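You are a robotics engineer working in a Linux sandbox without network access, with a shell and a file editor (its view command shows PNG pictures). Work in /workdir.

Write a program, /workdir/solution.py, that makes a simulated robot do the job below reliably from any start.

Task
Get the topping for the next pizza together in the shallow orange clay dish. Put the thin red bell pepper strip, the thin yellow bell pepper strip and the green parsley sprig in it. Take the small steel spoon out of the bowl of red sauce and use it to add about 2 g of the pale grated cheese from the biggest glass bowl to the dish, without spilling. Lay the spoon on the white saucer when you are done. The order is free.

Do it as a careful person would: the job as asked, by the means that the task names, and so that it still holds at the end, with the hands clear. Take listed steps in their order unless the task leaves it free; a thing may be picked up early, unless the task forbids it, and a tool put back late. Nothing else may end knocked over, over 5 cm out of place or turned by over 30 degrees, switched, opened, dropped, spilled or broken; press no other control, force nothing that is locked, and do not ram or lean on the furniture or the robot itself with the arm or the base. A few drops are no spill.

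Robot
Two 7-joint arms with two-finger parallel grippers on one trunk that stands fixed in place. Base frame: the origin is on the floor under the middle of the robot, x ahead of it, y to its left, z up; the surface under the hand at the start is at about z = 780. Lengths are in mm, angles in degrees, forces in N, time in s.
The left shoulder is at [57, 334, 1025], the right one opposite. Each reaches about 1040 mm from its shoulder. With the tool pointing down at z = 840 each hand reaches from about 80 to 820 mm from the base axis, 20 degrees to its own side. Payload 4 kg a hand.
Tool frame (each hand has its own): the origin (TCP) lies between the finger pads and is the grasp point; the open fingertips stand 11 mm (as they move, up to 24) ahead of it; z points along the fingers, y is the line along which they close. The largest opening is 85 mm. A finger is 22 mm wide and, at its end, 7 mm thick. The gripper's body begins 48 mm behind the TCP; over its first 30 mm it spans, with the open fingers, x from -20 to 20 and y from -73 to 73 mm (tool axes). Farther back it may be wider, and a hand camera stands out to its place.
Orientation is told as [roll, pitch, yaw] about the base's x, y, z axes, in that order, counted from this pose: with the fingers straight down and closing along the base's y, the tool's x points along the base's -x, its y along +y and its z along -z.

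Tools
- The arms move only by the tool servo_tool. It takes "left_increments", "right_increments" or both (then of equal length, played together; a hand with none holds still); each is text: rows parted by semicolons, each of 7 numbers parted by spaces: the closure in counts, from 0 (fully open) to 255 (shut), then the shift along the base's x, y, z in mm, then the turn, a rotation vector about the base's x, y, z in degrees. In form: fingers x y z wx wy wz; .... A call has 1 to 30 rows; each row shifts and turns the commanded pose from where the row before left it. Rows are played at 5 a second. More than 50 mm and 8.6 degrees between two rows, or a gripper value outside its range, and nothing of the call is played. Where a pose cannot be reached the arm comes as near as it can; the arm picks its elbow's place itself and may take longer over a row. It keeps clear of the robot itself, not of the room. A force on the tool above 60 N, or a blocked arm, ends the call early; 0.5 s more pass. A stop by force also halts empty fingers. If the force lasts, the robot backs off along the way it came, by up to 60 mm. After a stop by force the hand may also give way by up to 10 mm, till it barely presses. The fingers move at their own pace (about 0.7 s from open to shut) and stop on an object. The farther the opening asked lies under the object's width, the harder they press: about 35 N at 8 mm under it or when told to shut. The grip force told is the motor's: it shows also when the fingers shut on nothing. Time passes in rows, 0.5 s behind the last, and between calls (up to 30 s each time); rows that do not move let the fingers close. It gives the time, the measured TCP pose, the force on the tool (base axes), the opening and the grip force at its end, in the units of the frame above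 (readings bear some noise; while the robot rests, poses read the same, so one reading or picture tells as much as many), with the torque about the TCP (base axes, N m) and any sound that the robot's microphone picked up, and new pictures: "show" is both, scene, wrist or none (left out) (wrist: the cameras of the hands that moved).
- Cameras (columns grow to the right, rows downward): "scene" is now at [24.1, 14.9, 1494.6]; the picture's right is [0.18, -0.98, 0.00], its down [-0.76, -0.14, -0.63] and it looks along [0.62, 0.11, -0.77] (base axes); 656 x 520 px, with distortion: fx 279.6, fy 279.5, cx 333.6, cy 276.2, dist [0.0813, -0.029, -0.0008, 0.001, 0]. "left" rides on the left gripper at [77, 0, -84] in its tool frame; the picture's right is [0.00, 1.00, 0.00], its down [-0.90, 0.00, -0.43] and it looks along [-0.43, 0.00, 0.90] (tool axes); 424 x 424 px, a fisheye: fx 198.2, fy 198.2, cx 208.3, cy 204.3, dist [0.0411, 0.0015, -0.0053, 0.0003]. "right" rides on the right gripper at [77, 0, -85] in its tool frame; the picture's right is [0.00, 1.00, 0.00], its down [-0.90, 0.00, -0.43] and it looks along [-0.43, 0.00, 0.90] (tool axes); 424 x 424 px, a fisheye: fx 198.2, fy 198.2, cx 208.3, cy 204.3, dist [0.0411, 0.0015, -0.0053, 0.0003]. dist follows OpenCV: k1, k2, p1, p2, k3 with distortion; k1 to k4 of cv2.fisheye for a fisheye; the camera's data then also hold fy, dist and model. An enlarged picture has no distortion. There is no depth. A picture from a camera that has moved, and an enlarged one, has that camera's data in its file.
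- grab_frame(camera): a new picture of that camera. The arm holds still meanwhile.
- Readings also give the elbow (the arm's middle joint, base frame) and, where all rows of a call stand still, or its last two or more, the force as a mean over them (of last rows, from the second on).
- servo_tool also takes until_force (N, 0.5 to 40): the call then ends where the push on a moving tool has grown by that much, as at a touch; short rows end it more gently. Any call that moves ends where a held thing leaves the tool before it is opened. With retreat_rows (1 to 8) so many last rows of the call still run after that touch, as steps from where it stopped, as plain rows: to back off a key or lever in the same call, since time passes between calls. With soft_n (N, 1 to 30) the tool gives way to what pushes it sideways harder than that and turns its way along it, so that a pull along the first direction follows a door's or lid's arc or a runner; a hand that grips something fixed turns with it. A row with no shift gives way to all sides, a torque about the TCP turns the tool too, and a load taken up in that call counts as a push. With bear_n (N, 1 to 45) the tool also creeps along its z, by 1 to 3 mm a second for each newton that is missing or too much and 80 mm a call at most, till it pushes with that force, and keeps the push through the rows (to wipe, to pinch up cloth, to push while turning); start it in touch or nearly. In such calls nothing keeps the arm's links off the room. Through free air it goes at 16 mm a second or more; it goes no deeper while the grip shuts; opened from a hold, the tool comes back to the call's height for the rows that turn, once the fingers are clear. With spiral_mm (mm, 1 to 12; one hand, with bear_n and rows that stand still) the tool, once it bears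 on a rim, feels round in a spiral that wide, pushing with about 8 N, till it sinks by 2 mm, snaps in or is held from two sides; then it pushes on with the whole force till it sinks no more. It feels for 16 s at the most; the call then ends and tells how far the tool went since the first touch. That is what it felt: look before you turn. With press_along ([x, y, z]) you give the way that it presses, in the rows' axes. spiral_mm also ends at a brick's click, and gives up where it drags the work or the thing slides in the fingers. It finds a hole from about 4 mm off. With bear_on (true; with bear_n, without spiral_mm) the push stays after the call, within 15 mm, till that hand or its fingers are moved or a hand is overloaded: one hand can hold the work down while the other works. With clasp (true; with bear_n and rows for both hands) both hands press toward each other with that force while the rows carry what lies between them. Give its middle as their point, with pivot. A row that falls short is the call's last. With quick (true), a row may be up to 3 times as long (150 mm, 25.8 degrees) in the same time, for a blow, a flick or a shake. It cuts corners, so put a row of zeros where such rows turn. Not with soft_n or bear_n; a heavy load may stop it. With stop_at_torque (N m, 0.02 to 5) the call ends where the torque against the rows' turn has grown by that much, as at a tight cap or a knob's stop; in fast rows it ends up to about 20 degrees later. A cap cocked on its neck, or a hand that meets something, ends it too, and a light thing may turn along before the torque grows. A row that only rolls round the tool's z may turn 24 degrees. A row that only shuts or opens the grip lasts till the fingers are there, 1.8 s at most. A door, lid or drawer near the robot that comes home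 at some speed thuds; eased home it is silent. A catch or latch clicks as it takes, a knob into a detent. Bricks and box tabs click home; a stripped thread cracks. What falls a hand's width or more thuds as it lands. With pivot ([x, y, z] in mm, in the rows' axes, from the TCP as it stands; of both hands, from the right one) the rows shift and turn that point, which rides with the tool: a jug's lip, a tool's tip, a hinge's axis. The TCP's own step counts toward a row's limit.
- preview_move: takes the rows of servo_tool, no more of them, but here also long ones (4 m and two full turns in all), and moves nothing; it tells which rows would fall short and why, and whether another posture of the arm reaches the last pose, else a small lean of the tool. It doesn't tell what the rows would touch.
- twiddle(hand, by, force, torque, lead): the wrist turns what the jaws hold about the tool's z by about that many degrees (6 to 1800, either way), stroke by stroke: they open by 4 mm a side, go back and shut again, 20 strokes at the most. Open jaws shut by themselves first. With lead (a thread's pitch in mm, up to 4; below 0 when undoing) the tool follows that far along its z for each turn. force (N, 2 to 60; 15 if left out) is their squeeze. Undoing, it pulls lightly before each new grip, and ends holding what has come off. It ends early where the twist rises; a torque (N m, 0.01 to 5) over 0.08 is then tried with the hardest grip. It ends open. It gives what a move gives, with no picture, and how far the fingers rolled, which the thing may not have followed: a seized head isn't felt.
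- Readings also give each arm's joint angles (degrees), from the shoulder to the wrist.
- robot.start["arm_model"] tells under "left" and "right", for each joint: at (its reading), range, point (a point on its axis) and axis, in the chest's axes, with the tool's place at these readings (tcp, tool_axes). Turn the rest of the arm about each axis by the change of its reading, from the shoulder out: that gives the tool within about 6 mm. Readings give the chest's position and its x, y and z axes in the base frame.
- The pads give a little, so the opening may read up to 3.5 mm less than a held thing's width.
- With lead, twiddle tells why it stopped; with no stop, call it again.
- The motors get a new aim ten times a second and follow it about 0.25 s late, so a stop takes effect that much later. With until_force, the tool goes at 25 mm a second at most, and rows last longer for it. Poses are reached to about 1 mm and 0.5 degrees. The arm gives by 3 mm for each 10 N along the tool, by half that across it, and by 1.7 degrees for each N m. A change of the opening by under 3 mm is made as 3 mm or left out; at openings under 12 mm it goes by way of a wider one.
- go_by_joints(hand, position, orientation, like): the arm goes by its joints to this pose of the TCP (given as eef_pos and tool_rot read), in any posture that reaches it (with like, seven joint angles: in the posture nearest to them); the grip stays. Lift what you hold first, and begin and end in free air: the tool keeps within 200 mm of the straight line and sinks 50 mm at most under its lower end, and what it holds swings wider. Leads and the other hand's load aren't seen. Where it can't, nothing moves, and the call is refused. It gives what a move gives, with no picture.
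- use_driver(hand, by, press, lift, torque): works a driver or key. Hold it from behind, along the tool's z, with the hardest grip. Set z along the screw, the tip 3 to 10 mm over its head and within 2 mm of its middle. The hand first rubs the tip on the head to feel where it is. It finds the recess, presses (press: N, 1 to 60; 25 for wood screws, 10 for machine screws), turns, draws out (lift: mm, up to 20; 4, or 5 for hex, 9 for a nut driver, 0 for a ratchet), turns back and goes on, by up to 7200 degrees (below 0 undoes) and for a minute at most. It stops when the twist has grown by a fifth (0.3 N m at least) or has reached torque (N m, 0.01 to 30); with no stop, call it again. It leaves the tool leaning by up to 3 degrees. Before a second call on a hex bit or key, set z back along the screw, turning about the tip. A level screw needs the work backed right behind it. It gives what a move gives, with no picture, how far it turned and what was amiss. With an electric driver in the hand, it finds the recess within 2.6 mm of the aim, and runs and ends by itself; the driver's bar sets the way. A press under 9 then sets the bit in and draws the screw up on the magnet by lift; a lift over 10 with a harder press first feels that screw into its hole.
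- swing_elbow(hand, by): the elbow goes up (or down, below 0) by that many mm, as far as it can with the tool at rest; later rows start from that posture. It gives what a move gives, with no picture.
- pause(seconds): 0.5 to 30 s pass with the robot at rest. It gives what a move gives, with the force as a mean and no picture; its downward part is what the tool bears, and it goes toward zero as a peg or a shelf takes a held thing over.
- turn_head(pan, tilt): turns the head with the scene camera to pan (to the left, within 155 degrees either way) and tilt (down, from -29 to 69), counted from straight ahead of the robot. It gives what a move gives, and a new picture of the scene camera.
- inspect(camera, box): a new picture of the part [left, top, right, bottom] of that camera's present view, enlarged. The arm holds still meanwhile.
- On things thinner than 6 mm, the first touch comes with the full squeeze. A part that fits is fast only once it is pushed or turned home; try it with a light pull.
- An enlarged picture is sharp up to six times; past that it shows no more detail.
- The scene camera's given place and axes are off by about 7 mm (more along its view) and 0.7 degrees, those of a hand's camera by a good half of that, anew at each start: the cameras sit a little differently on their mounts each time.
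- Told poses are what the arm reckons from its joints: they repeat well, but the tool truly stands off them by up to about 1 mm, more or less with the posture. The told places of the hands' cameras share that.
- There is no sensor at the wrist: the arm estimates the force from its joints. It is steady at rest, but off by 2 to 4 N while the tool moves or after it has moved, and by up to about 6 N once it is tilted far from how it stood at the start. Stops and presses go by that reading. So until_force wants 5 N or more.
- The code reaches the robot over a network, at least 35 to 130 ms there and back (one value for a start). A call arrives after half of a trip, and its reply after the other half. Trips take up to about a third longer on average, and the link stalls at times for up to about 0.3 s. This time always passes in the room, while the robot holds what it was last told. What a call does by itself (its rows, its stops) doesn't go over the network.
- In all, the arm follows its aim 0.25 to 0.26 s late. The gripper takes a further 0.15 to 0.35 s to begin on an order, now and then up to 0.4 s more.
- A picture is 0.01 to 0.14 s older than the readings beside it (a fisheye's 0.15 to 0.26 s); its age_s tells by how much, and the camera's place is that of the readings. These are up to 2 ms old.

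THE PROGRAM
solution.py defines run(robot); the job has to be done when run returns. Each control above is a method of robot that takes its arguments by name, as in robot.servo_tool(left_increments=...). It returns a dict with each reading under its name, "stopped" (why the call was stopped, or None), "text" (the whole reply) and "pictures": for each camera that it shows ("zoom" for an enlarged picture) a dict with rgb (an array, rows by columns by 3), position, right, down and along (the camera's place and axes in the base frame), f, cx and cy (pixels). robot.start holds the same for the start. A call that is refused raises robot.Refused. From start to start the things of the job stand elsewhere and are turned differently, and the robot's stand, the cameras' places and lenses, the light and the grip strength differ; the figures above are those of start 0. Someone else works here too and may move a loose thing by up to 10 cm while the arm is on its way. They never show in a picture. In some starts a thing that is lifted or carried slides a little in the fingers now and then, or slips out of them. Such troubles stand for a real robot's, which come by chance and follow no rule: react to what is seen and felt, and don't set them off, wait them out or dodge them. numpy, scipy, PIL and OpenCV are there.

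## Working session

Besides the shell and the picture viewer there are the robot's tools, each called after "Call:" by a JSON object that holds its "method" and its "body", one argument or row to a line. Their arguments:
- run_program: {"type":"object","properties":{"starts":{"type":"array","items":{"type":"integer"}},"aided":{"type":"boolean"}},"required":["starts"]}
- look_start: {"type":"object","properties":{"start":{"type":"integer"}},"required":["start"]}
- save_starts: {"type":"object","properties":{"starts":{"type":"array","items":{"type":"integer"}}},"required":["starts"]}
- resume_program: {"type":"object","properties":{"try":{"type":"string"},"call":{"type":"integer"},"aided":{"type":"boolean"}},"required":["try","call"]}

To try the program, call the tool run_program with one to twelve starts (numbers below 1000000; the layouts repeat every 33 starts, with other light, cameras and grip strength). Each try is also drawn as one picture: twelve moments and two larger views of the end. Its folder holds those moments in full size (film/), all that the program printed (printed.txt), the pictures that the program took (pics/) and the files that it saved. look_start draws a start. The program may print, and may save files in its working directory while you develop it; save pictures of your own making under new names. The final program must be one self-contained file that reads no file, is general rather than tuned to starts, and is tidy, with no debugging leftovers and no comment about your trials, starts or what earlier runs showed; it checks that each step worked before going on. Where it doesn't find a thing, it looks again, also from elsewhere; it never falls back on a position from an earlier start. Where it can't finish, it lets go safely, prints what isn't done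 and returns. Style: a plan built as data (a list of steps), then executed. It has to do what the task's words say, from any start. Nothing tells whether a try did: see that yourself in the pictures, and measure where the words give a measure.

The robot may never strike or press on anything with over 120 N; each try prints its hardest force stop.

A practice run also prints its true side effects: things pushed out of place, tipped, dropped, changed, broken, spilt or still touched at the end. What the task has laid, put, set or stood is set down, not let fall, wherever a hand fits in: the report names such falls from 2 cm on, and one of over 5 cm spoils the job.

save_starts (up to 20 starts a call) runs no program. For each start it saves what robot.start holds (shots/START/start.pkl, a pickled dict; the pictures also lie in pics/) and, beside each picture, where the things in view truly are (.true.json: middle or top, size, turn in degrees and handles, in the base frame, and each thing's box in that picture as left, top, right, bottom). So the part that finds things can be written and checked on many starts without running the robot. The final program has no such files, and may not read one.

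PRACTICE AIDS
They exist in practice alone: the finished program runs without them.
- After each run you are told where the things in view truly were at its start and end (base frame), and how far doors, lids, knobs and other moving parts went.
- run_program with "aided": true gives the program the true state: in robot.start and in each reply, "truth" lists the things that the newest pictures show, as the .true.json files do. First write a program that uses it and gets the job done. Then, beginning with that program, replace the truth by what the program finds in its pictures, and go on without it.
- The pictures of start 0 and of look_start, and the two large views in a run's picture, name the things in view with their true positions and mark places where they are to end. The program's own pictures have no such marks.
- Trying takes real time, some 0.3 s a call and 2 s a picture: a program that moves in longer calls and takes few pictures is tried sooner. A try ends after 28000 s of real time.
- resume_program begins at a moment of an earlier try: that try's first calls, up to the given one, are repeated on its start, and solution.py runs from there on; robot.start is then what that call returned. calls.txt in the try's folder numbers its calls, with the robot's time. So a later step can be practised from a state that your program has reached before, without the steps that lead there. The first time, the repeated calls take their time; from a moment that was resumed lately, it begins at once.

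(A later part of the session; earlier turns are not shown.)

```bash
cd /workdir && cat dev/p3_job.py
```

```text
# ---------------------------------------------------------------- the workplace

TABLE = 780.0
FINGERTIP = np.array([0.0, 0.0, 24.2])


class Workplace:
    """The arms, the cameras and the vessels on the table."""

    def __init__(self, robot):
        self.link = Link(robot)
        self.arms = self.left, self.right = Arm(self.link, "left"), Arm(self.link, "right")
        self.vessels = self.dish, self.saucer, self.cheese, self.sauce = make_vessels()
        self.camera_shifts = {camera: np.zeros(3) for camera in ("scene", "left", "right")}
        self.overview = None

    def _take(self, control, arm, **arguments):
        camera = arm.side if arm else "scene"
        picture, = self.link.call(control, camera=camera, **arguments)["pictures"].values()
        shift = self.camera_shifts[camera]
        return View(picture, arm.pose.axes @ shift if arm else shift)

    def view(self, arm=None):
        """A new picture from this arm's camera, or else from the head's."""
        return self._take("grab_frame", arm)

    def closeup(self, point, radius, arm=None):
        view = self.view(arm) if arm else self.overview
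        size = np.array(view.picture["rgb"].shape[1::-1])
        half = view.picture["f"] * radius / np.linalg.norm(point - view.camera.position) * size / size[1]
        box = np.clip(view.project(point) + np.outer([-1, 1], half), 0, size)
        return self._take("inspect", arm, box=box.astype(int).ravel().tolist())

    def park(self, arm):
        """Draws the hand back and takes it out of the head's sight of the table."""
        pose = arm.pose
        rest = Pose(np.array([420.0, 520.0 * arm.sign, 1050.0]), pose.axes if arm.holds else tool_axes(-120 * arm.sign))
        if pose.position[2] < 950:
            clear = pose.shifted(45 * (UP if arm.holds else -pose.axes[:, 2]))
            for waypoint in (clear, clear.shifted(0.1 * (arm.shoulder - clear.position)).at_height(960)):
                with suppress(Setback):
                    arm.move(waypoint)
            if arm.pose.position[2] < 900:
                raise Setback(f"the {arm.side} hand does not come up")
        if np.linalg.norm(pose.position - rest.position) > 10:
            with suppress(Setback):
                arm.move(rest)
        if not arm.holds:
            arm.settle_at(rest)

    def park_both(self):
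        for arm in self.arms:
            self.park(arm)

    def sweep(self):
        """Views of the table from the free hands, each with the point that it looks down on."""
        for arm in self.arms:
            for x, y in ((400, 380), (580, 380), (580, 120), (400, 120)):
                if not arm.holds:
                    arm.set_opening(85)
                    arm.move(arm.pose.at_height(990), Pose(np.array([x, y * arm.sign, 990.0]), tool_axes(-90 * arm.sign)))
                    view = self.view(arm)
                    yield view, at_height(view.camera.position, TABLE)
            self.park(arm)

    def survey(self):
        """Finds all vessels; those that the head misses are sought with the hands' cameras."""
        self.park_both()
        self.link.call("turn_head", pan=0, tilt=55)
        self.overview = self.view()
        missing = [vessel for vessel in self.vessels if not vessel.spot(self.overview, np.array([560, 0]), 620)]
        if missing:
            for view, middle in self.sweep():
                missing = [vessel for vessel in missing if not vessel.spot(view, middle, 200)]
        if missing:
            raise Setback(f"the {missing[0].name} is not to be seen")

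    def look_at(self, vessel, arm=None):
        """Finds a vessel near its last place; tells by how far that was off."""
        last = vessel.place
        if not (vessel.spot(self.view(arm), last, 130) or arm and vessel.spot(self.view(), last, 130)):
            raise Setback(f"the {vessel.name} is not where it was")
        return distance(vessel.place, last)

    def approach(self, vessel, go, arm=None):
        """Goes to a vessel and looks at it from there; goes anew if it stands elsewhere by then."""
        for _ in range(4):
            go()
            if self.look_at(vessel, arm) < 15:
                return
        raise Setback(f"the {vessel.name} does not keep its place")

    def pointing_at(self, arm, point, along=None):
        """A pose with the fingertips at a point, their faces along an azimuth, as upright as the reach allows."""
        azimuth = bearing(point - arm.shoulder)
        roll = 0 if along is None else (azimuth - along + 90) % 180 - 90
        for lean in (0, 8, 16, 24, 32):
            tips = point + 13 * math.sin(math.radians(lean)) * UP
            pose = Pose.placing(FINGERTIP, tips, tool_axes(azimuth, lean, roll))
            if arm.room([pose.at_height(950), pose]) > 12:
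                break
        return pose

    def calibrate(self, arm):
        """Learns where the hand's camera sits, and by the dish how far the head's is off."""
        def hover():
            above = self.pointing_at(arm, at_height(self.dish.place, 900))
            arm.move(above.shifted(20 * UP), above)

        arm.set_opening(15)
        self.approach(self.dish, hover, arm)
        azimuth = bearing(self.dish.place - arm.shoulder)
        arm.move(self.pointing_at(arm, at_height(self.dish.place, 860) + 45 * heading(azimuth)))
        self.camera_shifts[arm.side] = np.zeros(3)
        shift = find_camera_shift(self.closeup(arm.pose.to_base(FINGERTIP_EDGE), 26, arm), arm.pose, arm.width)
        if shift is None:
            raise Setback("the fingertips do not show against the dish")
        self.camera_shifts[arm.side] = shift
        self.approach(self.dish, hover, arm)
        by_hand = self.dish.place
        self.park(arm)
        if self.look_at(self.dish) > 45:
            raise Setback("the cameras disagree about the dish")
        self.camera_shifts["scene"] += by_hand - self.dish.place
        self.survey()

    def look_into(self, vessel):
        """An enlarged picture of a vessel from the head."""
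        self.look_at(vessel)
        return self.closeup(vessel.bottom, 100)


# ---------------------------------------------------------------- spoon and cheese

SHRED_GRAMS = 0.128
SHREDS_SLACK = 2
POUR_THROW = 15.0

HANDLE_GRIP = np.array([7.0, 0.0, 24.2])
HANDLE_OVERLAP = 18.0

# Paths of the spoon's bowl: distance past a vessel's middle, height over its floor, pitch and roll.
OVER_CHEESE = [(0, 102, 0, 0)]
PEER_AT_CHEESE = [(-45, 67, 35, 35)]
DIP = [(-1, 40, 45, 0), (-1, 25, 45, 0)]
DIG = [(-1, 14, 45, 0), (5, 3, 42, 0), (13, 0, 35, 0)]
SCOOP = [(21, 1, 28, 0), (22, 10, 24, 0), (18, 21, 20, 0)]
RAISE = [(0, 29, 14, 0), (0, 45, 7, 0)]
SHAKE_OFF = [(5, 45, 7, 3), (-5, 45, 7, -3), (5, 45, 7, 3), (-5, 45, 7, -3), (0, 52, 6, 0)]
TIP_BACK = [(0, 50, 8, 0), (0, 25, 25, 30), (0, 22, 30, 80), (0, 50, 30, 60)]
OVER_DISH = [(0, 112, 0, 0)]
POUR = [(0, 63, 15, 10), (0, 43, 20, 20), (0, 33, 22, 30), (0, 27, 22, 45), (0, 27, 18, 80)]
LEAVE_DISH = [(0, 55, 25, 60), (0, 115, 10, 10)]
PEER_AT_SAUCER = [(-50, 106, 30, 45)]
LOWER = [(18, 56, 14, 45), (18, 19, 14, 45)]
LAY = [(18, 8, 14, 45)]


class Spoon:
    """Takes the spoon, doses the cheese with it and lays it down."""

    def __init__(self, work, arm):
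        self.work, self.arm = work, arm
        self.loaded = False
        self.scoops = self.pours = 0
        self.extra_depth = self.seen_slide = 0.0
        self.shown_at = self.clean_view = None

    @property
    def slide(self):
        """How far the spoon has slid out of the fingers: as last seen, or as felt by its thinning handle."""
        return min(16, max(self.seen_slide, (2.75 - self.arm.width) * 12))

    @property
    def bowl(self):
        return SPOON_BOWL + self.slide * SPOON_IN_HAND[:, 0]

    def _poses(self, origin, azimuth, path):
        return [Pose.placing(self.bowl, origin + ahead * heading(azimuth) + height * UP,
                             spoon_axes(azimuth, pitch - 1, roll) @ SPOON_IN_HAND.T)
                for ahead, height, pitch, roll in path]

    def _follow(self, origin, azimuth, path, **pace):
        if not self.arm.holds:
            raise Setback("the spoon is not in the hand")
        self.arm.move(*self._poses(origin, azimuth, path), pivot=self.bowl, **pace)

    def _easiest_azimuth(self, origin, path):
        return max(range(-65, -14, 10), key=lambda azimuth: self.arm.room(self._poses(origin, azimuth, path)))

    def _close(self):
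        self.arm.grip(0)
        self.seen_slide = 0.0
        if not (self.arm.holds and self.arm.width < 4):
            self.arm.grip(15)
            raise Setback("the fingers did not close on the flat of the handle")

    def take(self):
        work, arm = self.work, self.arm
        if arm.holds:
            return
        view = work.look_into(work.sauce)
        middle = at_height(work.sauce.place, HANDLE_END_HEIGHT)
        guesses = [Sighting(middle - HANDLE_END_RADIUS * heading(azimuth), azimuth, 0) for azimuth in range(-180, 180, 6)]
        handle = find_handle(view, guesses, 12)
        arm.set_opening(15)
        for gap in (110, 45, 25):
            if handle.fit < 0.6:
                raise Setback("the spoon's handle is not to be seen")
            grasp = Pose.placing(HANDLE_GRIP, handle.place + HANDLE_OVERLAP * spoon_axes(handle.azimuth, HANDLE_PITCH)[:, 0],
                                 spoon_axes(handle.azimuth, HANDLE_PITCH, 45) @ SPOON_IN_HAND.T)
            before = grasp.shifted(-gap * grasp.axes[:, 2])
            if gap == 110:
                arm.move(before.at_height(960), before)
            else:
                arm.move(before, step=15)
            if gap > 25:
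                guesses = [Sighting(handle.place, handle.azimuth + turn, 0) for turn in range(-8, 9, 2)]
                handle = find_handle(work.closeup(handle.place, 20 + gap * 0.65, arm), guesses, 20)
        if arm.feel(grasp, step=5, force=8):
            raise Setback("the fingers met something before the handle")
        self._close()
        self.loaded = False
        arm.move(grasp.shifted(30 * UP), grasp.shifted(70 * UP), step=7)
        if not arm.holds:
            raise Setback("the spoon did not come along")

    def _renew_grip(self):
        """While the spoon's bowl rests in the cheese, takes the handle farther down again."""
        advance = (self.slide + 1) * self.arm.pose.axes @ SPOON_IN_HAND[:, 0]
        self.arm.grip(12)
        self.arm.move(self.arm.pose.shifted(advance), step=4)
        self._close()

    def _scoop(self, azimuth, wanted):
        """Takes up about so many shreds; tells how many it got."""
        work, cheese = self.work, self.work.cheese
        if self.clean_view is None or distance(cheese.place, self.shown_at) > 20:
            self.shown_at = self.arm.pose.to_base(self.bowl)
            self.clean_view = work.closeup(self.shown_at, 90)
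        work.approach(cheese, lambda: self._follow(cheese.bottom, azimuth, PEER_AT_CHEESE), self.arm)
        self.seen_slide = measure_slide(work.closeup(self.arm.pose.to_base(self.bowl), 45, self.arm), self.arm.pose) or 0.0
        depth = np.clip(0.8 * wanted - 2.5 + self.extra_depth, -3, 7)
        spot = cheese.bottom - depth * UP + (0, 10, -10)[self.scoops % 3] * heading(azimuth + 90)
        self.scoops += 1
        self._follow(spot, azimuth, DIP)
        self.loaded = True
        self._follow(spot, azimuth, DIG, step=6, turn=3)
        if self.slide > 4:
            self._renew_grip()
        self._follow(spot, azimuth, SCOOP, step=6, turn=3)
        self._follow(cheese.bottom, azimuth, RAISE, step=6, turn=3)
        self._follow(cheese.bottom, azimuth, SHAKE_OFF, step=12)
        self._follow(cheese.bottom, azimuth, OVER_CHEESE, step=12, turn=3)
        if distance(cheese.place, self.shown_at) > 20:
            return None
        self._follow(self.shown_at, azimuth, [(0, 0, 0, 0)], step=6)
        load = gauge_load(self.clean_view, work.closeup(self.shown_at, 90), self.shown_at)
        self.extra_depth += np.clip(0.35 * (wanted - load), -2, 1.5)
        return load

    def _pour(self):
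        """Tips the load out low over the dish, each time at another spot."""
        dish = self.work.dish
        azimuth = self._easiest_azimuth(dish.bottom, OVER_DISH + POUR)
        aside = 22 * heading(137 * self.pours) - POUR_THROW * heading(azimuth - 55)
        self.work.approach(dish, lambda: self._follow(dish.bottom + aside, azimuth, OVER_DISH, step=15, turn=3))
        self._follow(dish.bottom + aside, azimuth, POUR, step=10, turn=5)
        self.loaded = False
        self.pours += 1
        self._follow(dish.bottom + aside, azimuth, LEAVE_DISH)

    def _tip_back(self):
        if self.loaded:
            surface = self.work.cheese.bottom
            self._follow(surface, self._easiest_azimuth(surface, OVER_CHEESE + TIP_BACK), OVER_CHEESE + TIP_BACK, step=15, turn=6)
            self.loaded = False

    def add_cheese(self, grams):
        work, cheese = self.work, self.work.cheese
        self.take()
        for _ in range(14):
            self._tip_back()
            azimuth = self._easiest_azimuth(cheese.bottom, OVER_CHEESE + DIG + RAISE)
            self._follow(cheese.bottom, azimuth, OVER_CHEESE)
            missing = round(grams / SHRED_GRAMS) - count_shreds(work.look_into(work.dish), work.dish)
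            if missing <= SHREDS_SLACK:
                return
            load = self._scoop(azimuth, min(missing, 8))
            if load and load <= missing + SHREDS_SLACK:
                self._pour()
        raise Setback("the right amount of cheese did not come together")

    def set_down(self):
        """Lowers the spoon at the saucer's place and lets it go."""
        arm, floor = self.arm, self.work.saucer.bottom
        if not arm.holds:
            return
        azimuth = self._easiest_azimuth(floor, PEER_AT_SAUCER + LAY)
        self._follow(floor, azimuth, PEER_AT_SAUCER + LOWER, step=20)
        arm.feel(*self._poses(floor, azimuth, LAY))
        arm.grip(14)
        arm.move(arm.pose.shifted(-30 * arm.pose.axes[:, 2]), step=6)
        self.work.park(arm)

    def lay_on_saucer(self):
        work, saucer = self.work, self.work.saucer
        if self.arm.holds or not shows_spoon(work.look_into(saucer), saucer):
            self.take()
            self._tip_back()
            azimuth = self._easiest_azimuth(saucer.bottom, PEER_AT_SAUCER + LAY)
            work.approach(saucer, lambda: self._follow(saucer.bottom, azimuth, PEER_AT_SAUCER), self.arm)
            self.set_down()
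            if not shows_spoon(work.look_into(saucer), saucer):
                raise Setback("the spoon does not show on the saucer")


# ---------------------------------------------------------------- pepper strips and parsley

CARRY_HEIGHT = 823.0
STRIP_GRIP = 3.5
# A tender thing is gripped this far under its breadth: more would dent it, and with much less
# the jaws drive on to the opening asked with their full force.
TENDER_SQUEEZE = 4.9
# As they close, the fingertips swing down by this share of their opening.
TIP_SWING = 0.04
# Outline of one finger: half its breadth, its thickness beyond the pad's face, and the height over its tip.
FINGER_OUTLINE = ((11, 7, 0), (11, 10, 13), (11, 13, 26), (14, 20, 38), (18, 36, 53), (18, 50, 70))
LINE_OF_SIGHT = (35, 0, -28)


class Gatherer:
    """Brings one small thing from the table to the dish."""

    def __init__(self, work, morsel):
        self.work, self.morsel = work, morsel
        self.lifted = False

    def _sightings(self, reach, *looks):
        """What may be the thing on the open table, the best first; a look is a view and its middle."""
        def tint(chart):
            return self.morsel.on_table(chart) * ~self.work.dish.hides(chart.view, chart.points)

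        taken = [(vessel.place, max(vessel.radius - 8, 58)) for vessel in self.work.vessels]
        seen = [sighting for view, middle in looks for sighting in self.morsel.find(view, middle, reach, tint)]
        likely = []
        for sighting in sorted(seen, key=lambda sighting: -sighting.fit):
            if sighting.fit > 0.4 and all(distance(sighting.place, place) > radius for place, radius in taken):
                likely.append(sighting)
                taken.append((sighting.place, 15))
        return likely

    def _candidates(self):
        """Seeks the thing first with the head, then with the hands."""
        tiles = [np.array([500, y, TABLE]) for y in (270, 0, -270)]
        yield from self._sightings(220, *((self.work.closeup(tile, 215), tile) for tile in tiles))[:3]
        for look in self.work.sweep():
            yield from self._sightings(180, look)[:1]

    def _clearance(self, grasp, *more_points):
        """The least gap between a vessel and the open fingers, or more points of the tool frame."""
        points = grasp.to_base([*more_points] + [
            FINGERTIP + (x, side * (self.morsel.opening / 2 + thickness), -height)
            for breadth, thickness, height in FINGER_OUTLINE for side in (1, -1) for x in (-breadth, 0, breadth)])
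        return min(np.maximum(distance(points, vessel.place) - vessel.radius, points[:, 2] - vessel.rim).min()
                   for vessel in self.work.vessels)

    def _best_grasp(self, sighting, arms):
        """The arm and pose with most room that close across a strip, or along a bunch, which then won't tip."""
        def merit(option):
            arm, grasp, twist = option
            return (min(arm.room([grasp.at_height(900), grasp]), 25)
                    + 2 * min(self._clearance(grasp), 8) + min(self._clearance(grasp, LINE_OF_SIGHT), 8)
                    - 0.3 * abs(twist) - np.linalg.norm(turn_between(arm.pose.axes, grasp.axes)) / 60)

        slender = self.morsel.length > 2 * self.morsel.width
        azimuth, twists = (sighting.azimuth, range(-30, 31, 15)) if slender else (sighting.azimuth + 90, range(-80, 81, 20))
        return max(((arm, Pose.placing(FINGERTIP, sighting.place, tool_axes(azimuth + twist + flip)), twist)
                    for arm in arms for twist in twists for flip in (0, 180)), key=merit)[:2]

    def _hover(self, sighting):
        """Comes down over a candidate, looking again on the way; gives the arm and its grasp, or None."""
        arm, grasp = self._best_grasp(sighting, self.work.arms)
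        for other in self.work.arms:
            if other is not arm:
                self.work.park(other)
        arm.set_opening(self.morsel.opening)
        close = False
        for _ in range(5):
            if close:
                arm.move(grasp.at_height(875), grasp.at_height(845))
            else:
                arm.move(arm.pose.at_height(max(arm.pose.position[2], 900)), grasp.at_height(900), grasp.at_height(875))
            seen = self._sightings(130, (self.work.view(arm), sighting.place))
            if not seen:
                break
            moved, sighting = distance(seen[0].place, sighting.place), seen[0]
            if close and moved < 8:
                return arm, Pose.placing(FINGERTIP, sighting.place, grasp.axes)
            close = moved < 25 and not close
            grasp = self._best_grasp(sighting, [arm])[1]
        self.work.park(arm)
        return None

    def _breadth(self, arm):
        """How broad the thing is between the open fingers."""
        tips = at_height(arm.pose.position, TABLE)
        seen = self._sightings(9, (self.work.closeup(tips, 26, arm), tips))
        if not seen:
            raise Setback("it does not lie between the fingers")
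        return seen[0].breadth(arm.pose.axes[:, 1])

    def _come_down(self, arm, grasp):
        """Brings the fingertips just over the thing; a vessel in their way is eased aside."""
        nearest = min(self.work.vessels, key=lambda vessel: distance(grasp.position, vessel.place) - vessel.radius)
        away = heading(bearing(grasp.position - nearest.place))
        detour = next((shift for shift in range(0, 36, 3) if self._clearance(grasp.shifted(shift * away)) > 2), 36)
        low = grasp.shifted(10 * UP)
        arm.move(low.shifted(detour * away).at_height(840))
        if arm.feel(low.shifted(detour * away), step=5, force=8):
            raise Setback("the fingers met something above the table")
        if detour:
            arm.feel(low.shifted(-6 * away), step=3, force=12)
            arm.move(low, step=3)

    def _pick_up(self, arm, grasp):
        self._come_down(arm, grasp)
        arm.feel(grasp.shifted(-6 * UP))
        arm.adjust(arm.pose.shifted(TIP_SWING * self.morsel.opening * UP))
        arm.grip(self._breadth(arm) - TENDER_SQUEEZE if self.morsel.tender else STRIP_GRIP)
        if not arm.holds:
            arm.grip(self.morsel.opening)
            raise Setback("the fingers closed on nothing")

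    def _way(self, arm, start, goal):
        """A low way with one bend that keeps over the table and off the bowls and the saucer."""
        low, high = sorted((start[0], goal[0]))
        bends = np.mgrid[min(low, 400):high + 1:10, -460:461:10, CARRY_HEIGHT:CARRY_HEIGHT + 1].reshape(3, -1).T
        bends = bends[distance(bends, arm.shoulder) < max(700, *distance([start, goal], arm.shoulder))]
        shares = np.linspace(0, 1, 40)[:, None, None]
        ways = np.concatenate([end + shares * (bends - end) for end in (start, goal)])
        gaps = np.min([distance(ways, vessel.place) - vessel.radius
                       for vessel in self.work.vessels if vessel is not self.work.dish], axis=(0, 1))
        best = np.argmin(distance(bends, start) + distance(bends, goal) + 30 * np.maximum(0, 40 - gaps))
        height = CARRY_HEIGHT if gaps[best] > 22 else self.work.cheese.rim + 12
        return [at_height(point, height) for point in (start, bends[best], goal)]

    def _carry(self, arm, spot):
        start, *onward = self._way(arm, arm.pose.to_base(FINGERTIP), self.work.dish.place + spot.place)
        arm.move(Pose.placing(FINGERTIP, start, arm.pose.axes), step=10)
        if not arm.holds:
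            raise Setback("it did not come along")
        bend, goal = self.work.pointing_at(arm, onward[0]), self.work.pointing_at(arm, onward[1], spot.azimuth)
        arm.move(bend, goal, step=25, pivot=FINGERTIP)

    def _set_down(self, arm, pose):
        arm.feel(pose, step=4)
        arm.grip(arm.width + 10)
        arm.move(arm.pose.at_height(880), step=15)

    def _shows_clearly(self, view):
        dish = self.work.dish
        return any(sighting.fit > 0.35 and distance(sighting.place, dish.place) < dish.radius - 15
                   for sighting in self.morsel.find(view, dish.bottom, dish.radius, self.morsel.in_dish))

    def _shows_faintly(self, view):
        return self.morsel.clay_coloured_side and shows_dark_strip(view, self.work.dish)

    def gather(self):
        work, dish = self.work, self.work.dish
        work.survey()
        view = work.look_into(dish)
        if self.lifted and self._shows_clearly(view):
            return
        spot = find_bare_spot(view, dish, self.morsel)
        arm, grasp = next(filter(None, map(self._hover, self._candidates())), (None, None))
        if arm is None:
            if self.lifted and self._shows_faintly(view):
                return
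            raise Setback("it is not to be seen")
        self._pick_up(arm, grasp)
        self.lifted = True
        try:
            work.approach(dish, lambda: self._carry(arm, spot), arm)
            pose = work.pointing_at(arm, dish.bottom + spot.place + 7 * UP, spot.azimuth)
            arm.move(pose.shifted(20 * UP), step=15)
        except Setback:
            if arm.holds:
                self._set_down(arm, arm.pose.at_height(grasp.position[2] + 3))
            raise
        self._set_down(arm, pose)
        work.park(arm)
        view = work.look_into(dish)
        if not (self._shows_clearly(view) or self._shows_faintly(view)):
            raise Setback("it does not show in the dish")


# ---------------------------------------------------------------- the plan

@dataclass
class Step:
    """An action checks its own outcome and raises a Setback if that is amiss."""
    task: str
    action: callable
    tries: int = 4
    vital: bool = False
    give_up: callable = None


def make_plan(work, spoon):
    gatherers = [Gatherer(work, morsel) for morsel in make_morsels()]
    return [
        Step("find the vessels", work.survey, vital=True),
        Step("calibrate the right hand's camera", lambda: work.calibrate(work.right), vital=True),
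        Step("calibrate the left hand's camera", lambda: work.calibrate(work.left), vital=True),
        Step("take the spoon out of the sauce", spoon.take),
        Step("add about 2 g of cheese to the dish", lambda: spoon.add_cheese(grams=2)),
        Step("lay the spoon on the saucer", spoon.lay_on_saucer, give_up=spoon.set_down),
        *(Step(f"put the {gatherer.morsel.name} in the dish", gatherer.gather, tries=7) for gatherer in gatherers),
    ]


def carry_out(step, work):
    """Tries a step, after each setback from a fresh look at the table; tells whether it is done."""
    for attempt in range(step.tries):
        try:
            if attempt:
                work.survey()
            step.action()
            return True
        except Setback as setback:
            print(f"Setback in '{step.task}': {setback}")
    with suppress(Setback):
        if step.give_up:
            step.give_up()
        work.park_both()
    return False


def run(robot):
    work = Workplace(robot)
    spoon = Spoon(work, work.left)
    undone, stuck = [], False
    for step in make_plan(work, spoon):
        if stuck or not carry_out(step, work):
            undone.append(step.task)
            stuck = stuck or step.vital
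    print("Not done: " + "; ".join(undone) if undone else "The topping is in the dish and the spoon on the saucer.")
```

```bash
cd /workdir && cat dev/x_log.py lg.sh cv.py fin.py ed.py && ls runs | tail -15 && ls runs/052_start83
```

```text
# ---- development logging
import pickle, traceback
_T={}; _D=[]; _W=[None]; _LOG=[]
def _t(): return _W[0].link.readings.get('time_s')
def log(*a): _LOG.append(f'{_t():6.1f} '+' '.join(str(x) for x in a))
def _r(v): return np.round(v,1).tolist()
_TN={'clay dish':'clay dish','saucer':'saucer','cheese bowl':'grated cheese bowl','sauce bowl':'pizza sauce bowl','red pepper strip':'bell pepper strip23','yellow pepper strip':'bell pepper strip32','parsley sprig':'parsley sprig',"spoon's bowl":'small spoon'}
def _err(name,p):
    t=_T.get(_TN[name]); return _r((np.array(p)-t['centre'])[:2]) if t else None
def _upd(r):
    for t in r.get('truth') or []:
        if 'centre' in t and 'size' in t:
            n=t['name']+(str(int(t['size'][0])) if 'strip' in t['name'] else '')
            if n in _T and n!='small spoon' and distance(t['centre'],np.array(_T[n]['centre']))>3 and abs(t['centre'][2]-_T[n]['centre'][2])<2 and t['centre'][2]<812: log('MOVED',n,_T[n]['centre'],t['centre'])
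            _T[n]=t
def _wrap(owner,name,after):
    f=getattr(owner,name) if not isinstance(owner,dict) else owner[name]
    def g(*a,**k):
        r=f(*a,**k); after(r,*a,**k); return r
    owner.__setitem__(name,g) if isinstance(owner,dict) else setattr(owner,name,g)
def _keep(tag,view,**k): _D.append(dict(tag=tag,pic=view.picture,shift=view.camera.position-view.picture['position'],truth=dict(_T),t=_t(),**k))
_wrap(Link,'call',lambda r,*a,**k:(_upd(r), a[1]=='go_by_joints' and log('JOINTS',k['hand'],np.round(r[k['hand']+'_joint angles']),np.round(k['like'])), r.get('stopped') and log('stopped:',r['stopped'][:170])))
def _cam(v): return 'hand' if v.camera.position[2]<1300 else 'head'
_wrap(Vessel,'find',lambda r,s,v,m,reach:log('V',s.name,_cam(v),round(r[1],2),'err',_err(s.name,r[0]),'at',_r(r[0][:2])))
def _h(r,v,g,reach):
    t=_T.get('small spoon'); e=t and _r((r.place-np.array(t['centre'])-spoon_axes(t['yaw']-180,t['tilt'])@[-47.5,0,5])@spoon_axes(r.azimuth,0))
    log('H',_cam(v),round(r.fit,2),r.azimuth,'err',e,'at',_r(r.place)); _keep('handle',v,found=r.place)
_wrap(globals(),'find_handle',_h)
_wrap(globals(),'count_shreds',lambda r,v,d:(log('COUNT',r),_keep('count',v,n=r,place=d.place)))
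_wrap(globals(),'shows_spoon',lambda r,v,d:(log('SPOON SHOWS',r),_keep('saucer',v,place=d.place)))
def _ms(r,v,P):
    t=_T.get('small spoon'); log('SLIDE',r,'w',_W[0].left.width,'true',t and _r((P.to_tool(t['centre'])-[24,-5,49.7])@SPOON_IN_HAND))
_wrap(globals(),'measure_slide',_ms)
_wrap(globals(),'find_bare_spot',lambda r,v,d,m:(log('SPOT',_r(r.place[:2]),'abs',_r((r.place+d.place)[:2]),r.azimuth,round(float(r.fit),1)),_keep('spot',v,place=d.place,spot=r.place,az=r.azimuth,name=m.name)))
_wrap(globals(),'shows_dark_strip',lambda r,*a:log('DARK',r))
_wrap(globals(),'gauge_load',lambda r,e,l,b:(log('LOAD',r),_keep('empty',e,bowl=b),_keep('load',l,n=r,bowl=b)))
_wrap(globals(),'find_camera_shift',lambda r,*a:log('CAM',None if r is None else _r(r)))
_wrap(Morsel,'find',lambda r,s,v,m,reach,tint:(log('M',s.name,_cam(v),[(round(float(x.fit),2),_r(x.place[:2]),round(x.azimuth),_err(s.name,x.place)) for x in sorted(r,key=lambda x:-x.fit)[:2] if x.fit>.15]),_keep('morsel',v,name=s.name,middle=m,reach=reach) if reach<200 else None))
def _g(r,a,w): log('grip',a.side,round(float(w),1),'->',a.width,a._reading('grip_force'),'z',a.pose.position[2])
_wrap(Arm,'grip',_g)
_sc=Spoon._scoop
def _scoop(s,az,wanted):
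    log('SCOOP az',az,'wanted',wanted,'depth',round(float(np.clip(0.8*wanted-2.5+s.extra_depth,-3,7)),1))
    return _sc(s,az,wanted)
Spoon._scoop=_scoop
_wrap(Gatherer,'_best_grasp',lambda r,s,si,arms:log('G',r[0].side,'az',round(bearing(r[1].axes[:,0])),'room',round(r[0].room([r[1]])),'clear',round(s._clearance(r[1]))))
_wrap(Gatherer,'_way',lambda r,*a:log('WAY',[np.round(p).astype(int).tolist() for p in r]))
def _b(r,s,arm):
    t=_T.get('parsley sprig'); log('BREADTH',round(float(r),1),t and (round((bearing(arm.pose.axes[:,1])-t['yaw'])%180),t['tilt']),'F',arm._reading('contact_force'))
_wrap(Gatherer,'_breadth',_b)
_co=carry_out
def carry_out(step,work):
    _W[0]=work; _upd(work.link.readings); log('==',step.task); return _co(step,work)
_Sb=Setback.__init__
def _sb(s,*a): _Sb(s,*a); log('SETBACK',*a)
Setback.__init__=_sb
_run=run
def run(robot):
    try: _run(robot)
    except Exception: print(traceback.format_exc()[-900:])
    finally:
        open('log.txt','w').write('\n'.join(_LOG)+'\n'); pickle.dump(_D,open('data.pkl','wb'))
        print('time',_t(),'counts',[d['n'] for d in _D if d['tag']=='count'],'loads',[d['n'] for d in _D if d['tag']=='load'])
#!/bin/bash
# lg.sh run from to : log lines without routine head lines
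awk -v a=${2:-0} -v b=${3:-9999} '$1>=a && $1<=b' runs/$1/log.txt | grep -v -E ' V .* head 0\.[6-9]|\[\]$' | sed 's/np.float32//g' | cut -c1-${4:-170}
"""cv.py tagregex reach cols size rundirs... : charts of logged pictures"""
import sys
exec(open('/workdir/dev/vload.py').read())
rx,reach,cols,size=sys.argv[1],float(sys.argv[2]),int(sys.argv[3]),int(sys.argv[4]); ims=[]
for r in sys.argv[5:]:
    D=pickle.load(open(r+'/data.pkl','rb'))
    last=max([i for i,d in enumerate(D) if d['tag']=='count'] or [0])
    for i,d in enumerate(D):
        tag=d['tag']+d.get('name','')+('last' if i==last else '')
        if re.fullmatch(rx,tag):
            m=at_height(d['place'],787) if 'place' in d else d.get('bowl',d.get('middle',d.get('found')))
            c=Chart(View(d['pic'],d['shift']),m,reach,reach/200)
            ims.append((f"{r.split('/')[-1]} t{d['t']:.0f} {d.get('n','')}",np.ascontiguousarray(lab2rgb(c)[::-1,::-1])))
sheet(ims,cols,size); print(len(ims))
"""fin.py rundirs: last look into the dish and at the saucer"""
import sys
exec(open('/workdir/dev/vload.py').read())
ims=[]
for r in sys.argv[1:]:
    D=pickle.load(open(r+'/data.pkl','rb'))
    d=[d for d in D if d['tag']=='morsel' and d['reach']==84][-1]; n=[d['n'] for d in D if d['tag']=='count'][-1]
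    ims.append((f"{r.split('/')[-1]} n={n}",np.ascontiguousarray(lab2rgb(Chart(View(d['pic'],d['shift']),d['middle'],60,.3))[::-1,::-1])))
sheet(ims,5,310)
class Ed:
    def __init__(s,p): s.p='/workdir/dev/'+p; s.s=open(s.p).read()
    def __call__(s,a,b):
        assert s.s.count(a)==1,(s.s.count(a),a); s.s=s.s.replace(a,b); open(s.p,'w').write(s.s)
051_start76
051_start77
051_start78
052_start100
052_start101
052_start102
052_start67
052_start79
052_start80
052_start81
052_start82
052_start83
052_start84
052_start85
052_start99
calls.txt
data.pkl
film
film.png
log.txt
pics
printed.txt
solution.py
```

```bash
cd /workdir && grep -n -i "setback\|blocked" runs/052_start83/printed.txt | head -20; wc -l runs/052_start83/printed.txt runs/052_start83/calls.txt
```

```text
1:Setback in 'add about 2 g of cheese to the dish': the left arm was stopped in row 13 (left hand): the arm was blocked (forearm on something outside); the commanded pose is now the measured one
2:Setback in 'add about 2 g of cheese to the dish': the left arm was stopped in row 13 (left hand): the arm was blocked (forearm on something outside); the commanded pose is now the measured one
3:Setback in 'add about 2 g of cheese to the dish': the left arm was stopped in row 13 (left hand): the arm was blocked (forearm on something outside); the commanded pose is now the measured one
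   5 runs/052_start83/printed.txt
 306 runs/052_start83/calls.txt
 311 total
```

```bash
cd /workdir && ./lg.sh 052_start83 40 330 200; grep -n -i "block" runs/052_start83/calls.txt | cut -c1-300
```

```text
  44.9 == take the spoon out of the sauce
  44.9 H head 0.86 -54 err None at [497.2, -194.6, 830.0]
  50.6 H hand 0.87 -56 err None at [494.5, -188.9, 830.0]
  52.5 H hand 0.9 -56 err None at [494.9, -189.2, 830.0]
  58.1 grip left 0.0 -> 2.8 38.8 z 838.6
  60.9 == add about 2 g of cheese to the dish
  65.0 COUNT 0
  65.0 SCOOP az -45 wanted 8 depth 3.9
  68.3 V cheese bowl hand 0.89 err None at [593.0, 189.0]
  68.3 SLIDE -1.5 w 2.8 true None
  80.7 LOAD 6
  84.3 stopped: stopped in row 13 (left hand): the arm was blocked (forearm on something outside); the commanded pose is now the measured one
  84.3 SETBACK the left arm was stopped in row 13 (left hand): the arm was blocked (forearm on something outside); the commanded pose is now the measured one
 104.4 COUNT 0
 104.4 SCOOP az -45 wanted 8 depth 4.6
 106.8 V cheese bowl hand 0.88 err None at [594.0, 187.0]
 106.8 SLIDE -1.5 w 2.8 true None
 119.8 LOAD 5
 123.3 stopped: stopped in row 13 (left hand): the arm was blocked (forearm on something outside); the commanded pose is now the measured one
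 123.3 SETBACK the left arm was stopped in row 13 (left hand): the arm was blocked (forearm on something outside); the commanded pose is now the measured one
 143.8 COUNT 0
 143.8 SCOOP az -45 wanted 8 depth 5.7
 146.2 V cheese bowl hand 0.87 err None at [595.0, 187.0]
 146.2 SLIDE -2.5 w 2.8 true None
 159.8 LOAD 13
 163.5 stopped: stopped in row 13 (left hand): the arm was blocked (forearm on something outside); the commanded pose is now the measured one
 163.5 SETBACK the left arm was stopped in row 13 (left hand): the arm was blocked (forearm on something outside); the commanded pose is now the measured one
 184.4 COUNT 0
 184.4 SCOOP az -45 wanted 8 depth 3.9
 186.9 V cheese bowl hand 0.89 err None at [595.0, 185.0]
 186.9 SLIDE -2.0 w 2.8 true None
 199.4 LOAD 7
 213.5 COUNT 3
 213.5 SCOOP az -45 wanted 8 depth 4.2
 216.0 V cheese bowl hand 0.88 err None at [594.0, 186.0]
 216.0 SLIDE -2.0 w 2.8 true None
 229.1 LOAD 6
 242.6 COUNT 6
 242.6 SCOOP az -45 wanted 8 depth 5.0
 245.9 V cheese bowl hand 0.89 err None at [595.0, 186.0]
 245.9 SLIDE -2.5 w 2.8 true None
 258.6 LOAD 6
 272.0 COUNT 9
 272.0 SCOOP az -45 wanted 7 depth 4.9
 274.7 V cheese bowl hand 0.84 err None at [596.0, 185.0]
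 274.7 SLIDE -1.5 w 2.8 true None
 288.3 LOAD 8
 301.4 COUNT 14
 301.4 == lay the spoon on the saucer
 304.8 V saucer hand 0.88 err None at [561.0, 354.0]
 312.3 grip left 14.0 -> 14.0 0.0 z 823.5
 324.0 JOINTS left [-58.  19. -42.  88.  12.  78. 136.] [-60.  19. -43.  89.  13.  78. 135.]
 324.0 SPOON SHOWS True
 324.0 == put the red pepper strip in the dish
 325.3 SPOT [3.6, -11.6] abs [652.6, 11.4] 105 3.7
 325.3 M red pepper strip head [(1.0, [510.9, 70.3], 156, None), (0.74, [585.3, 143.4], 175, None)]
 325.3 M red pepper strip head [(1.0, [510.9, 70.2], 155, None), (0.75, [585.6, 143.2], 175, None)]
 325.3 G right az 155 room 53 clear 30
```

View /workdir/runs/052_start83/film.png

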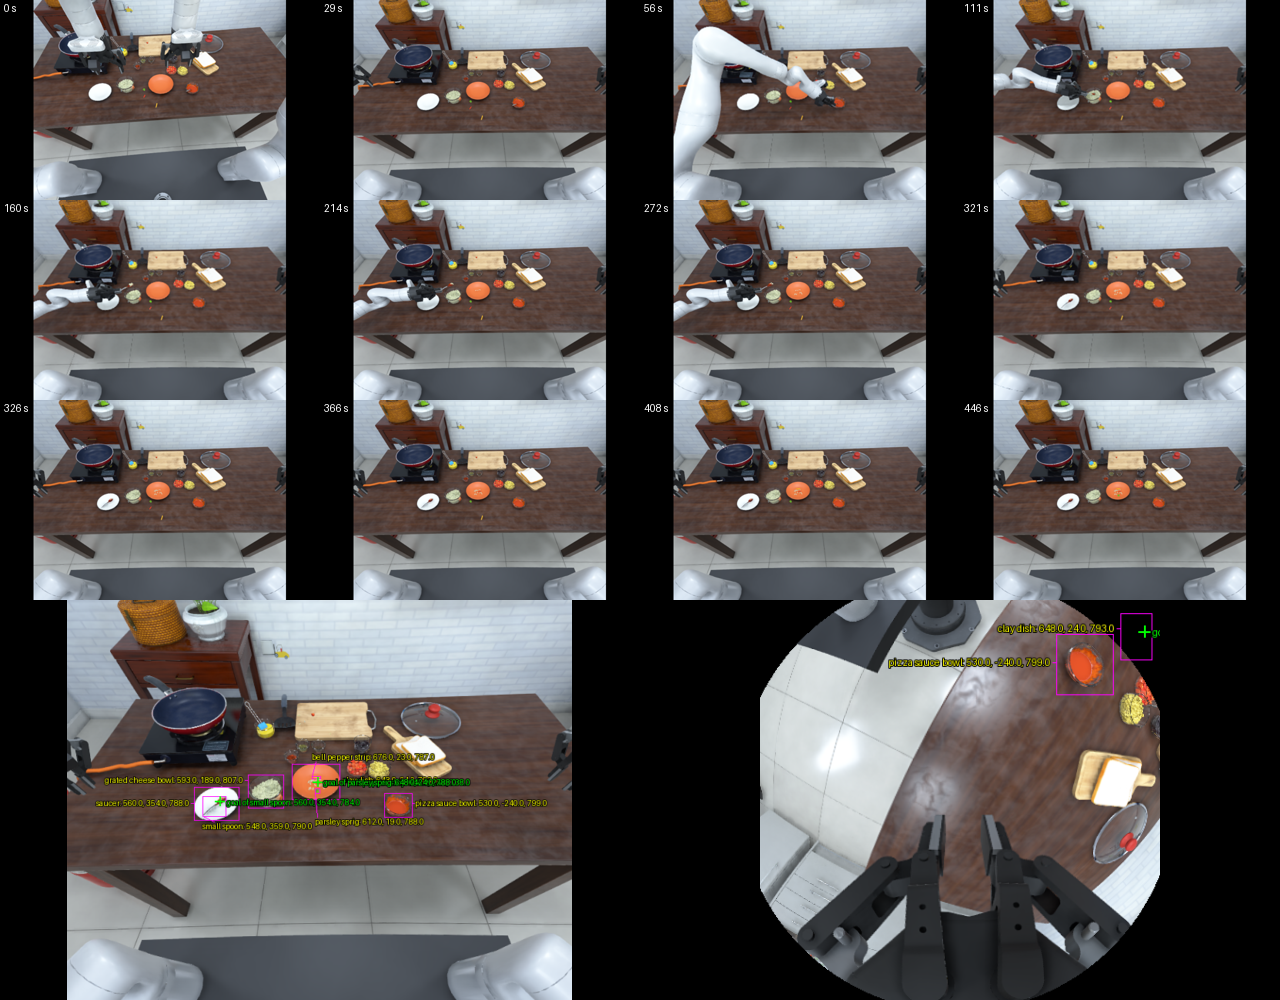

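```bash
cd /workdir && sed -n 60,100p runs/052_start83/calls.txt | cut -c1-260; cat dev/vload.py; ls runs/052_start83/pics | head -50
```

```text
60 78.3 s servo_tool
61 79.9 s servo_tool
62 80.7 s servo_tool
63 80.8 s inspect
64 84.3 s servo_tool
65 85.3 s servo_tool
66 86.5 s servo_tool
67 89.8 s servo_tool
68 90.9 s turn_head
69 91.0 s grab_frame
70 98.0 s servo_tool
71 101.4 s servo_tool
72 104.4 s servo_tool
73 104.5 s grab_frame
74 104.6 s inspect
75 106.8 s servo_tool
76 106.9 s grab_frame
77 107.1 s grab_frame
78 107.2 s inspect
79 109.2 s servo_tool
80 111.3 s servo_tool
81 113.6 s servo_tool
82 115.8 s servo_tool
83 117.4 s servo_tool
84 119.0 s servo_tool
85 119.8 s servo_tool
86 119.9 s inspect
87 123.3 s servo_tool
88 124.3 s servo_tool
89 126.0 s servo_tool
90 129.2 s servo_tool
91 130.2 s turn_head
92 130.4 s grab_frame
93 137.5 s servo_tool
94 140.9 s servo_tool
95 143.8 s servo_tool
96 143.9 s grab_frame
97 144.0 s inspect
98 146.2 s servo_tool
99 146.3 s grab_frame
100 146.4 s grab_frame
import pickle,glob,json,re
from PIL import Image
for f in ('p1_core','p2_view','p2_find','p2_spoon'): exec(open(f'/workdir/dev/{f}.py').read())
def datasets(pat='0[2-9]*'):
    for f in sorted(glob.glob(f'/workdir/runs/{pat}/data.pkl')): yield f.split('/')[-2],pickle.load(open(f,'rb'))
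def shots(rx,pat='0[2-9]*'):
    for r,D in datasets(pat):
        for i,d in enumerate(D):
            if re.fullmatch(rx,d['tag']): yield f'{r[1:3]}_{r[9:]}#{i}',d
def lab2rgb(c): return (cv2.cvtColor(np.dstack([c.light,c.red,c.yellow]),cv2.COLOR_Lab2RGB)*255*c.seen[...,None]).astype(np.uint8)
def sheet(ims,cols,size,out='/tmp/m.png'):
    from PIL import ImageDraw
    W=Image.new('RGB',(size*min(cols,len(ims)),size*((len(ims)+cols-1)//cols)))
    for i,(n,m) in enumerate(ims):
        m=Image.fromarray(m); k=size/max(m.size); m=m.resize((int(m.size[0]*k),int(m.size[1]*k)),Image.LANCZOS); ImageDraw.Draw(m).text((2,2),n,fill=(0,255,255)); W.paste(m,((i%cols)*size,(i//cols)*size))
    W.save(out)
def plain(png):
    j=json.load(open(png[:-4]+'.json')); j['rgb']=np.array(Image.open(png).convert('RGB')); return j
def layout(s):
    """truth of a layout from the saved starts and the runs"""
    T={}
    for c in ['scene','left','right']:
        for t in json.load(open(f'/workdir/shots/{s%33}/pics/000_{c}.true.json'))['things']:
            if 'centre' in t and 'size' in t: T[t['name']+(str(int(t['size'][0])) if 'strip' in t['name'] else '')]=t
    for r,D in datasets():
        if D and int(r.split("start")[1])%33==s%33:
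            for k,t in D[0]['truth'].items(): T.setdefault(k,t)
    return T

def calib(D):
    E={}
    for d in D:
        if d['tag']=='fingers': E[d['side']]=find_camera_shift(View(d['pic']),Pose(*d['pose']),d['width'])
    return E
def cview(d,E): return View(d['pic'],d['pose'][1]@E[d['side']]) if d['side'] else View(d['pic'])
NAMES=['clay dish','saucer','grated cheese bowl','pizza sauce bowl']
MN=['bell pepper strip23','bell pepper strip32','parsley sprig']

def plain_before(r,d):
    """the plain picture of the same camera taken nearest to a zoom"""
    side=d['side'] or 'scene'; best=None
    for f in sorted(glob.glob(f'/workdir/runs/{r}/pics/*_{side}.json')):
        j=json.load(open(f)); e=np.linalg.norm(np.array(j['position'])-d['pic']['position'])
        if e<1 and (best is None or True): best=(best or [])+[f]
    return [dict(d,pic=plain(f[:-5]+'.png')) for f in best or []]
000_left.json
000_left.png
000_right.json
000_right.png
000_scene.json
000_scene.png
006_scene.json
006_scene.png
007_scene.json
007_scene.png
009_right.json
009_right.png
012_right.json
012_right.png
013_zoom.json
013_zoom.png
015_right.json
015_right.png
017_right.json
017_right.png
022_scene.json
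022_scene.png
023_scene.json
023_scene.png
024_scene.json
024_scene.png
026_left.json
026_left.png
029_left.json
029_left.png
030_zoom.json
030_zoom.png
032_left.json
032_left.png
037_scene.json
037_scene.png
038_scene.json
038_scene.png
039_scene.json
039_scene.png
040_scene.json
040_scene.png
041_zoom.json
041_zoom.png
044_left.json
044_left.png
045_zoom.json
045_zoom.png
047_left.json
047_left.png
```

```bash
cd /workdir && python - <<'E'
import json,glob
for s in range(20):
    try: T=json.load(open(f'shots/{s}/pics/000_scene.true.json'))['things']
    except Exception as e: print(s,e); continue
    if s==17:
        for t in T: print({k:v for k,v in t.items() if k!='box'})
    print(s,[(t['name'],t.get('centre') or t.get('top')) for t in T if t['name'] in('clay dish','saucer','grated cheese bowl','pizza sauce bowl')])
E
```

```text
0 [('clay dish', [590.0, -140.0, 793.0]), ('grated cheese bowl', [511.0, 73.0, 807.0]), ('saucer', [506.0, 334.0, 784.0]), ('pizza sauce bowl', [530.0, -340.0, 799.0]), ('saucer', [506.0, 334.0, 788.0])]
1 [('clay dish', [590.0, -90.0, 793.0]), ('grated cheese bowl', [543.0, 85.0, 807.0]), ('saucer', [593.0, 351.0, 784.0]), ('pizza sauce bowl', [530.0, -290.0, 799.0]), ('saucer', [593.0, 351.0, 788.0])]
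2 [('clay dish', [576.0, -133.0, 793.0]), ('grated cheese bowl', [604.0, 85.0, 807.0]), ('saucer', [548.0, 376.0, 784.0]), ('pizza sauce bowl', [530.0, -340.0, 799.0]), ('saucer', [548.0, 376.0, 788.0])]
3 [('clay dish', [540.0, -140.0, 793.0]), ('grated cheese bowl', [462.0, 107.0, 807.0]), ('saucer', [502.0, 292.0, 784.0]), ('pizza sauce bowl', [480.0, -340.0, 799.0]), ('saucer', [502.0, 292.0, 788.0])]
4 [('clay dish', [640.0, -140.0, 793.0]), ('grated cheese bowl', [579.0, 46.0, 807.0]), ('saucer', [535.0, 317.0, 784.0]), ('pizza sauce bowl', [580.0, -340.0, 799.0]), ('saucer', [535.0, 317.0, 788.0])]
5 [('clay dish', [528.0, -110.0, 793.0]), ('grated cheese bowl', [546.0, 86.0, 807.0]), ('saucer', [408.0, 289.0, 784.0]), ('pizza sauce bowl', [480.0, -290.0, 799.0]), ('saucer', [408.0, 289.0, 788.0])]
6 [('clay dish', [473.0, -159.0, 793.0]), ('grated cheese bowl', [593.0, 35.0, 807.0]), ('saucer', [570.0, 236.0, 784.0]), ('pizza sauce bowl', [530.0, -340.0, 799.0]), ('saucer', [570.0, 236.0, 788.0])]
7 [('clay dish', [640.0, -40.0, 793.0]), ('grated cheese bowl', [667.0, 147.0, 807.0]), ('saucer', [473.0, 367.0, 784.0]), ('saucer', [473.0, 367.0, 788.0]), ('pizza sauce bowl', [580.0, -240.0, 799.0])]
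8 [('clay dish', [496.0, -144.0, 793.0]), ('grated cheese bowl', [575.0, 112.0, 807.0]), ('saucer', [532.0, 389.0, 784.0]), ('pizza sauce bowl', [530.0, -340.0, 799.0]), ('saucer', [532.0, 389.0, 788.0])]
9 [('clay dish', [640.0, -40.0, 793.0]), ('grated cheese bowl', [607.0, 231.0, 807.0]), ('saucer', [543.0, 392.0, 784.0]), ('saucer', [543.0, 392.0, 788.0]), ('pizza sauce bowl', [580.0, -240.0, 799.0])]
10 [('clay dish', [629.0, -159.0, 793.0]), ('grated cheese bowl', [506.0, 66.0, 807.0]), ('saucer', [567.0, 344.0, 784.0]), ('pizza sauce bowl', [580.0, -340.0, 799.0]), ('saucer', [567.0, 344.0, 788.0])]
11 [('clay dish', [590.0, -40.0, 793.0]), ('grated cheese bowl', [480.0, 265.0, 807.0]), ('saucer', [563.0, 469.0, 784.0]), ('pizza sauce bowl', [530.0, -240.0, 799.0])]
12 [('clay dish', [540.0, -140.0, 793.0]), ('grated cheese bowl', [473.0, 71.0, 807.0]), ('saucer', [389.0, 375.0, 784.0]), ('pizza sauce bowl', [480.0, -340.0, 799.0]), ('saucer', [389.0, 375.0, 788.0])]
13 [('clay dish', [590.0, -140.0, 793.0]), ('grated cheese bowl', [534.0, 35.0, 807.0]), ('saucer', [493.0, 382.0, 784.0]), ('pizza sauce bowl', [530.0, -340.0, 799.0]), ('saucer', [493.0, 382.0, 788.0])]
14 [('clay dish', [540.0, -140.0, 793.0]), ('grated cheese bowl', [569.0, 111.0, 807.0]), ('saucer', [471.0, 350.0, 784.0]), ('pizza sauce bowl', [480.0, -340.0, 799.0]), ('saucer', [471.0, 350.0, 788.0])]
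15 [('clay dish', [565.0, -72.0, 793.0]), ('grated cheese bowl', [463.0, 151.0, 807.0]), ('saucer', [413.0, 329.0, 784.0]), ('pizza sauce bowl', [480.0, -340.0, 799.0]), ('saucer', [413.0, 329.0, 788.0])]
16 [('clay dish', [640.0, -90.0, 793.0]), ('grated cheese bowl', [652.0, 172.0, 807.0]), ('saucer', [543.0, 355.0, 784.0]), ('pizza sauce bowl', [580.0, -290.0, 799.0]), ('saucer', [543.0, 355.0, 788.0])]
{'name': 'bell pepper strip', 'centre': [435.0, -1.0, 782.0], 'size': [32.0, 6.0, 5.0], 'yaw': -16.0, 'tilt': 0, 'foot_top_z': [780.0, 785.0]}
{'name': 'clay dish', 'centre': [590.0, -40.0, 793.0], 'size': [168.0, 164.0, 26.0], 'yaw': -90.0, 'tilt': 0, 'foot_top_z': [780.0, 806.0]}
{'name': 'parsley sprig', 'centre': [565.0, 75.0, 784.0], 'size': [16.0, 18.0, 8.0], 'yaw': 47.0, 'tilt': 0, 'foot_top_z': [780.0, 788.0]}
{'name': 'small spoon', 'centre': [518.0, -224.0, 806.0], 'size': [96.0, 24.0, 12.0], 'yaw': 126.0, 'tilt': 24, 'foot_top_z': [781.0, 831.0]}
{'name': 'grated cheese bowl', 'centre': [593.0, 189.0, 807.0], 'size': [111.0, 108.0, 53.0], 'yaw': -19.0, 'tilt': 0, 'foot_top_z': [780.0, 833.0]}
{'name': 'saucer', 'top': [560.0, 354.0, 784.0], 'size': [69.0, 69.0], 'yaw': 95.0}
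{'name': 'saucer', 'centre': [560.0, 354.0, 788.0], 'size': [140.0, 136.0, 17.0], 'yaw': 95.0, 'tilt': 0, 'foot_top_z': [780.0, 797.0]}
{'name': 'pizza sauce bowl', 'centre': [530.0, -240.0, 799.0], 'size': [86.0, 84.0, 38.0], 'yaw': 90.0, 'tilt': 0, 'foot_top_z': [780.0, 818.0]}
{'name': 'sweetcorn bowl', 'centre': [705.0, -206.0, 799.0], 'size': [78.0, 77.0, 38.0], 'yaw': -90.0, 'tilt': 0, 'foot_top_z': [780.0, 818.0]}
{'name': 'diced tomato bowl', 'centre': [721.0, -128.0, 799.0], 'size': [78.0, 77.0, 38.0], 'yaw': -90.0, 'tilt': 0, 'foot_top_z': [780.0, 818.0]}
17 [('clay dish', [590.0, -40.0, 793.0]), ('grated cheese bowl', [593.0, 189.0, 807.0]), ('saucer', [560.0, 354.0, 784.0]), ('saucer', [560.0, 354.0, 788.0]), ('pizza sauce bowl', [530.0, -240.0, 799.0])]
18 [('clay dish', [590.0, -90.0, 793.0]), ('grated cheese bowl', [526.0, 85.0, 807.0]), ('saucer', [589.0, 356.0, 784.0]), ('pizza sauce bowl', [530.0, -290.0, 799.0]), ('saucer', [589.0, 356.0, 788.0])]
19 [('clay dish', [590.0, -90.0, 793.0]), ('grated cheese bowl', [616.0, 153.0, 807.0]), ('saucer', [475.0, 416.0, 784.0]), ('pizza sauce bowl', [530.0, -290.0, 799.0]), ('saucer', [475.0, 416.0, 788.0])]
```

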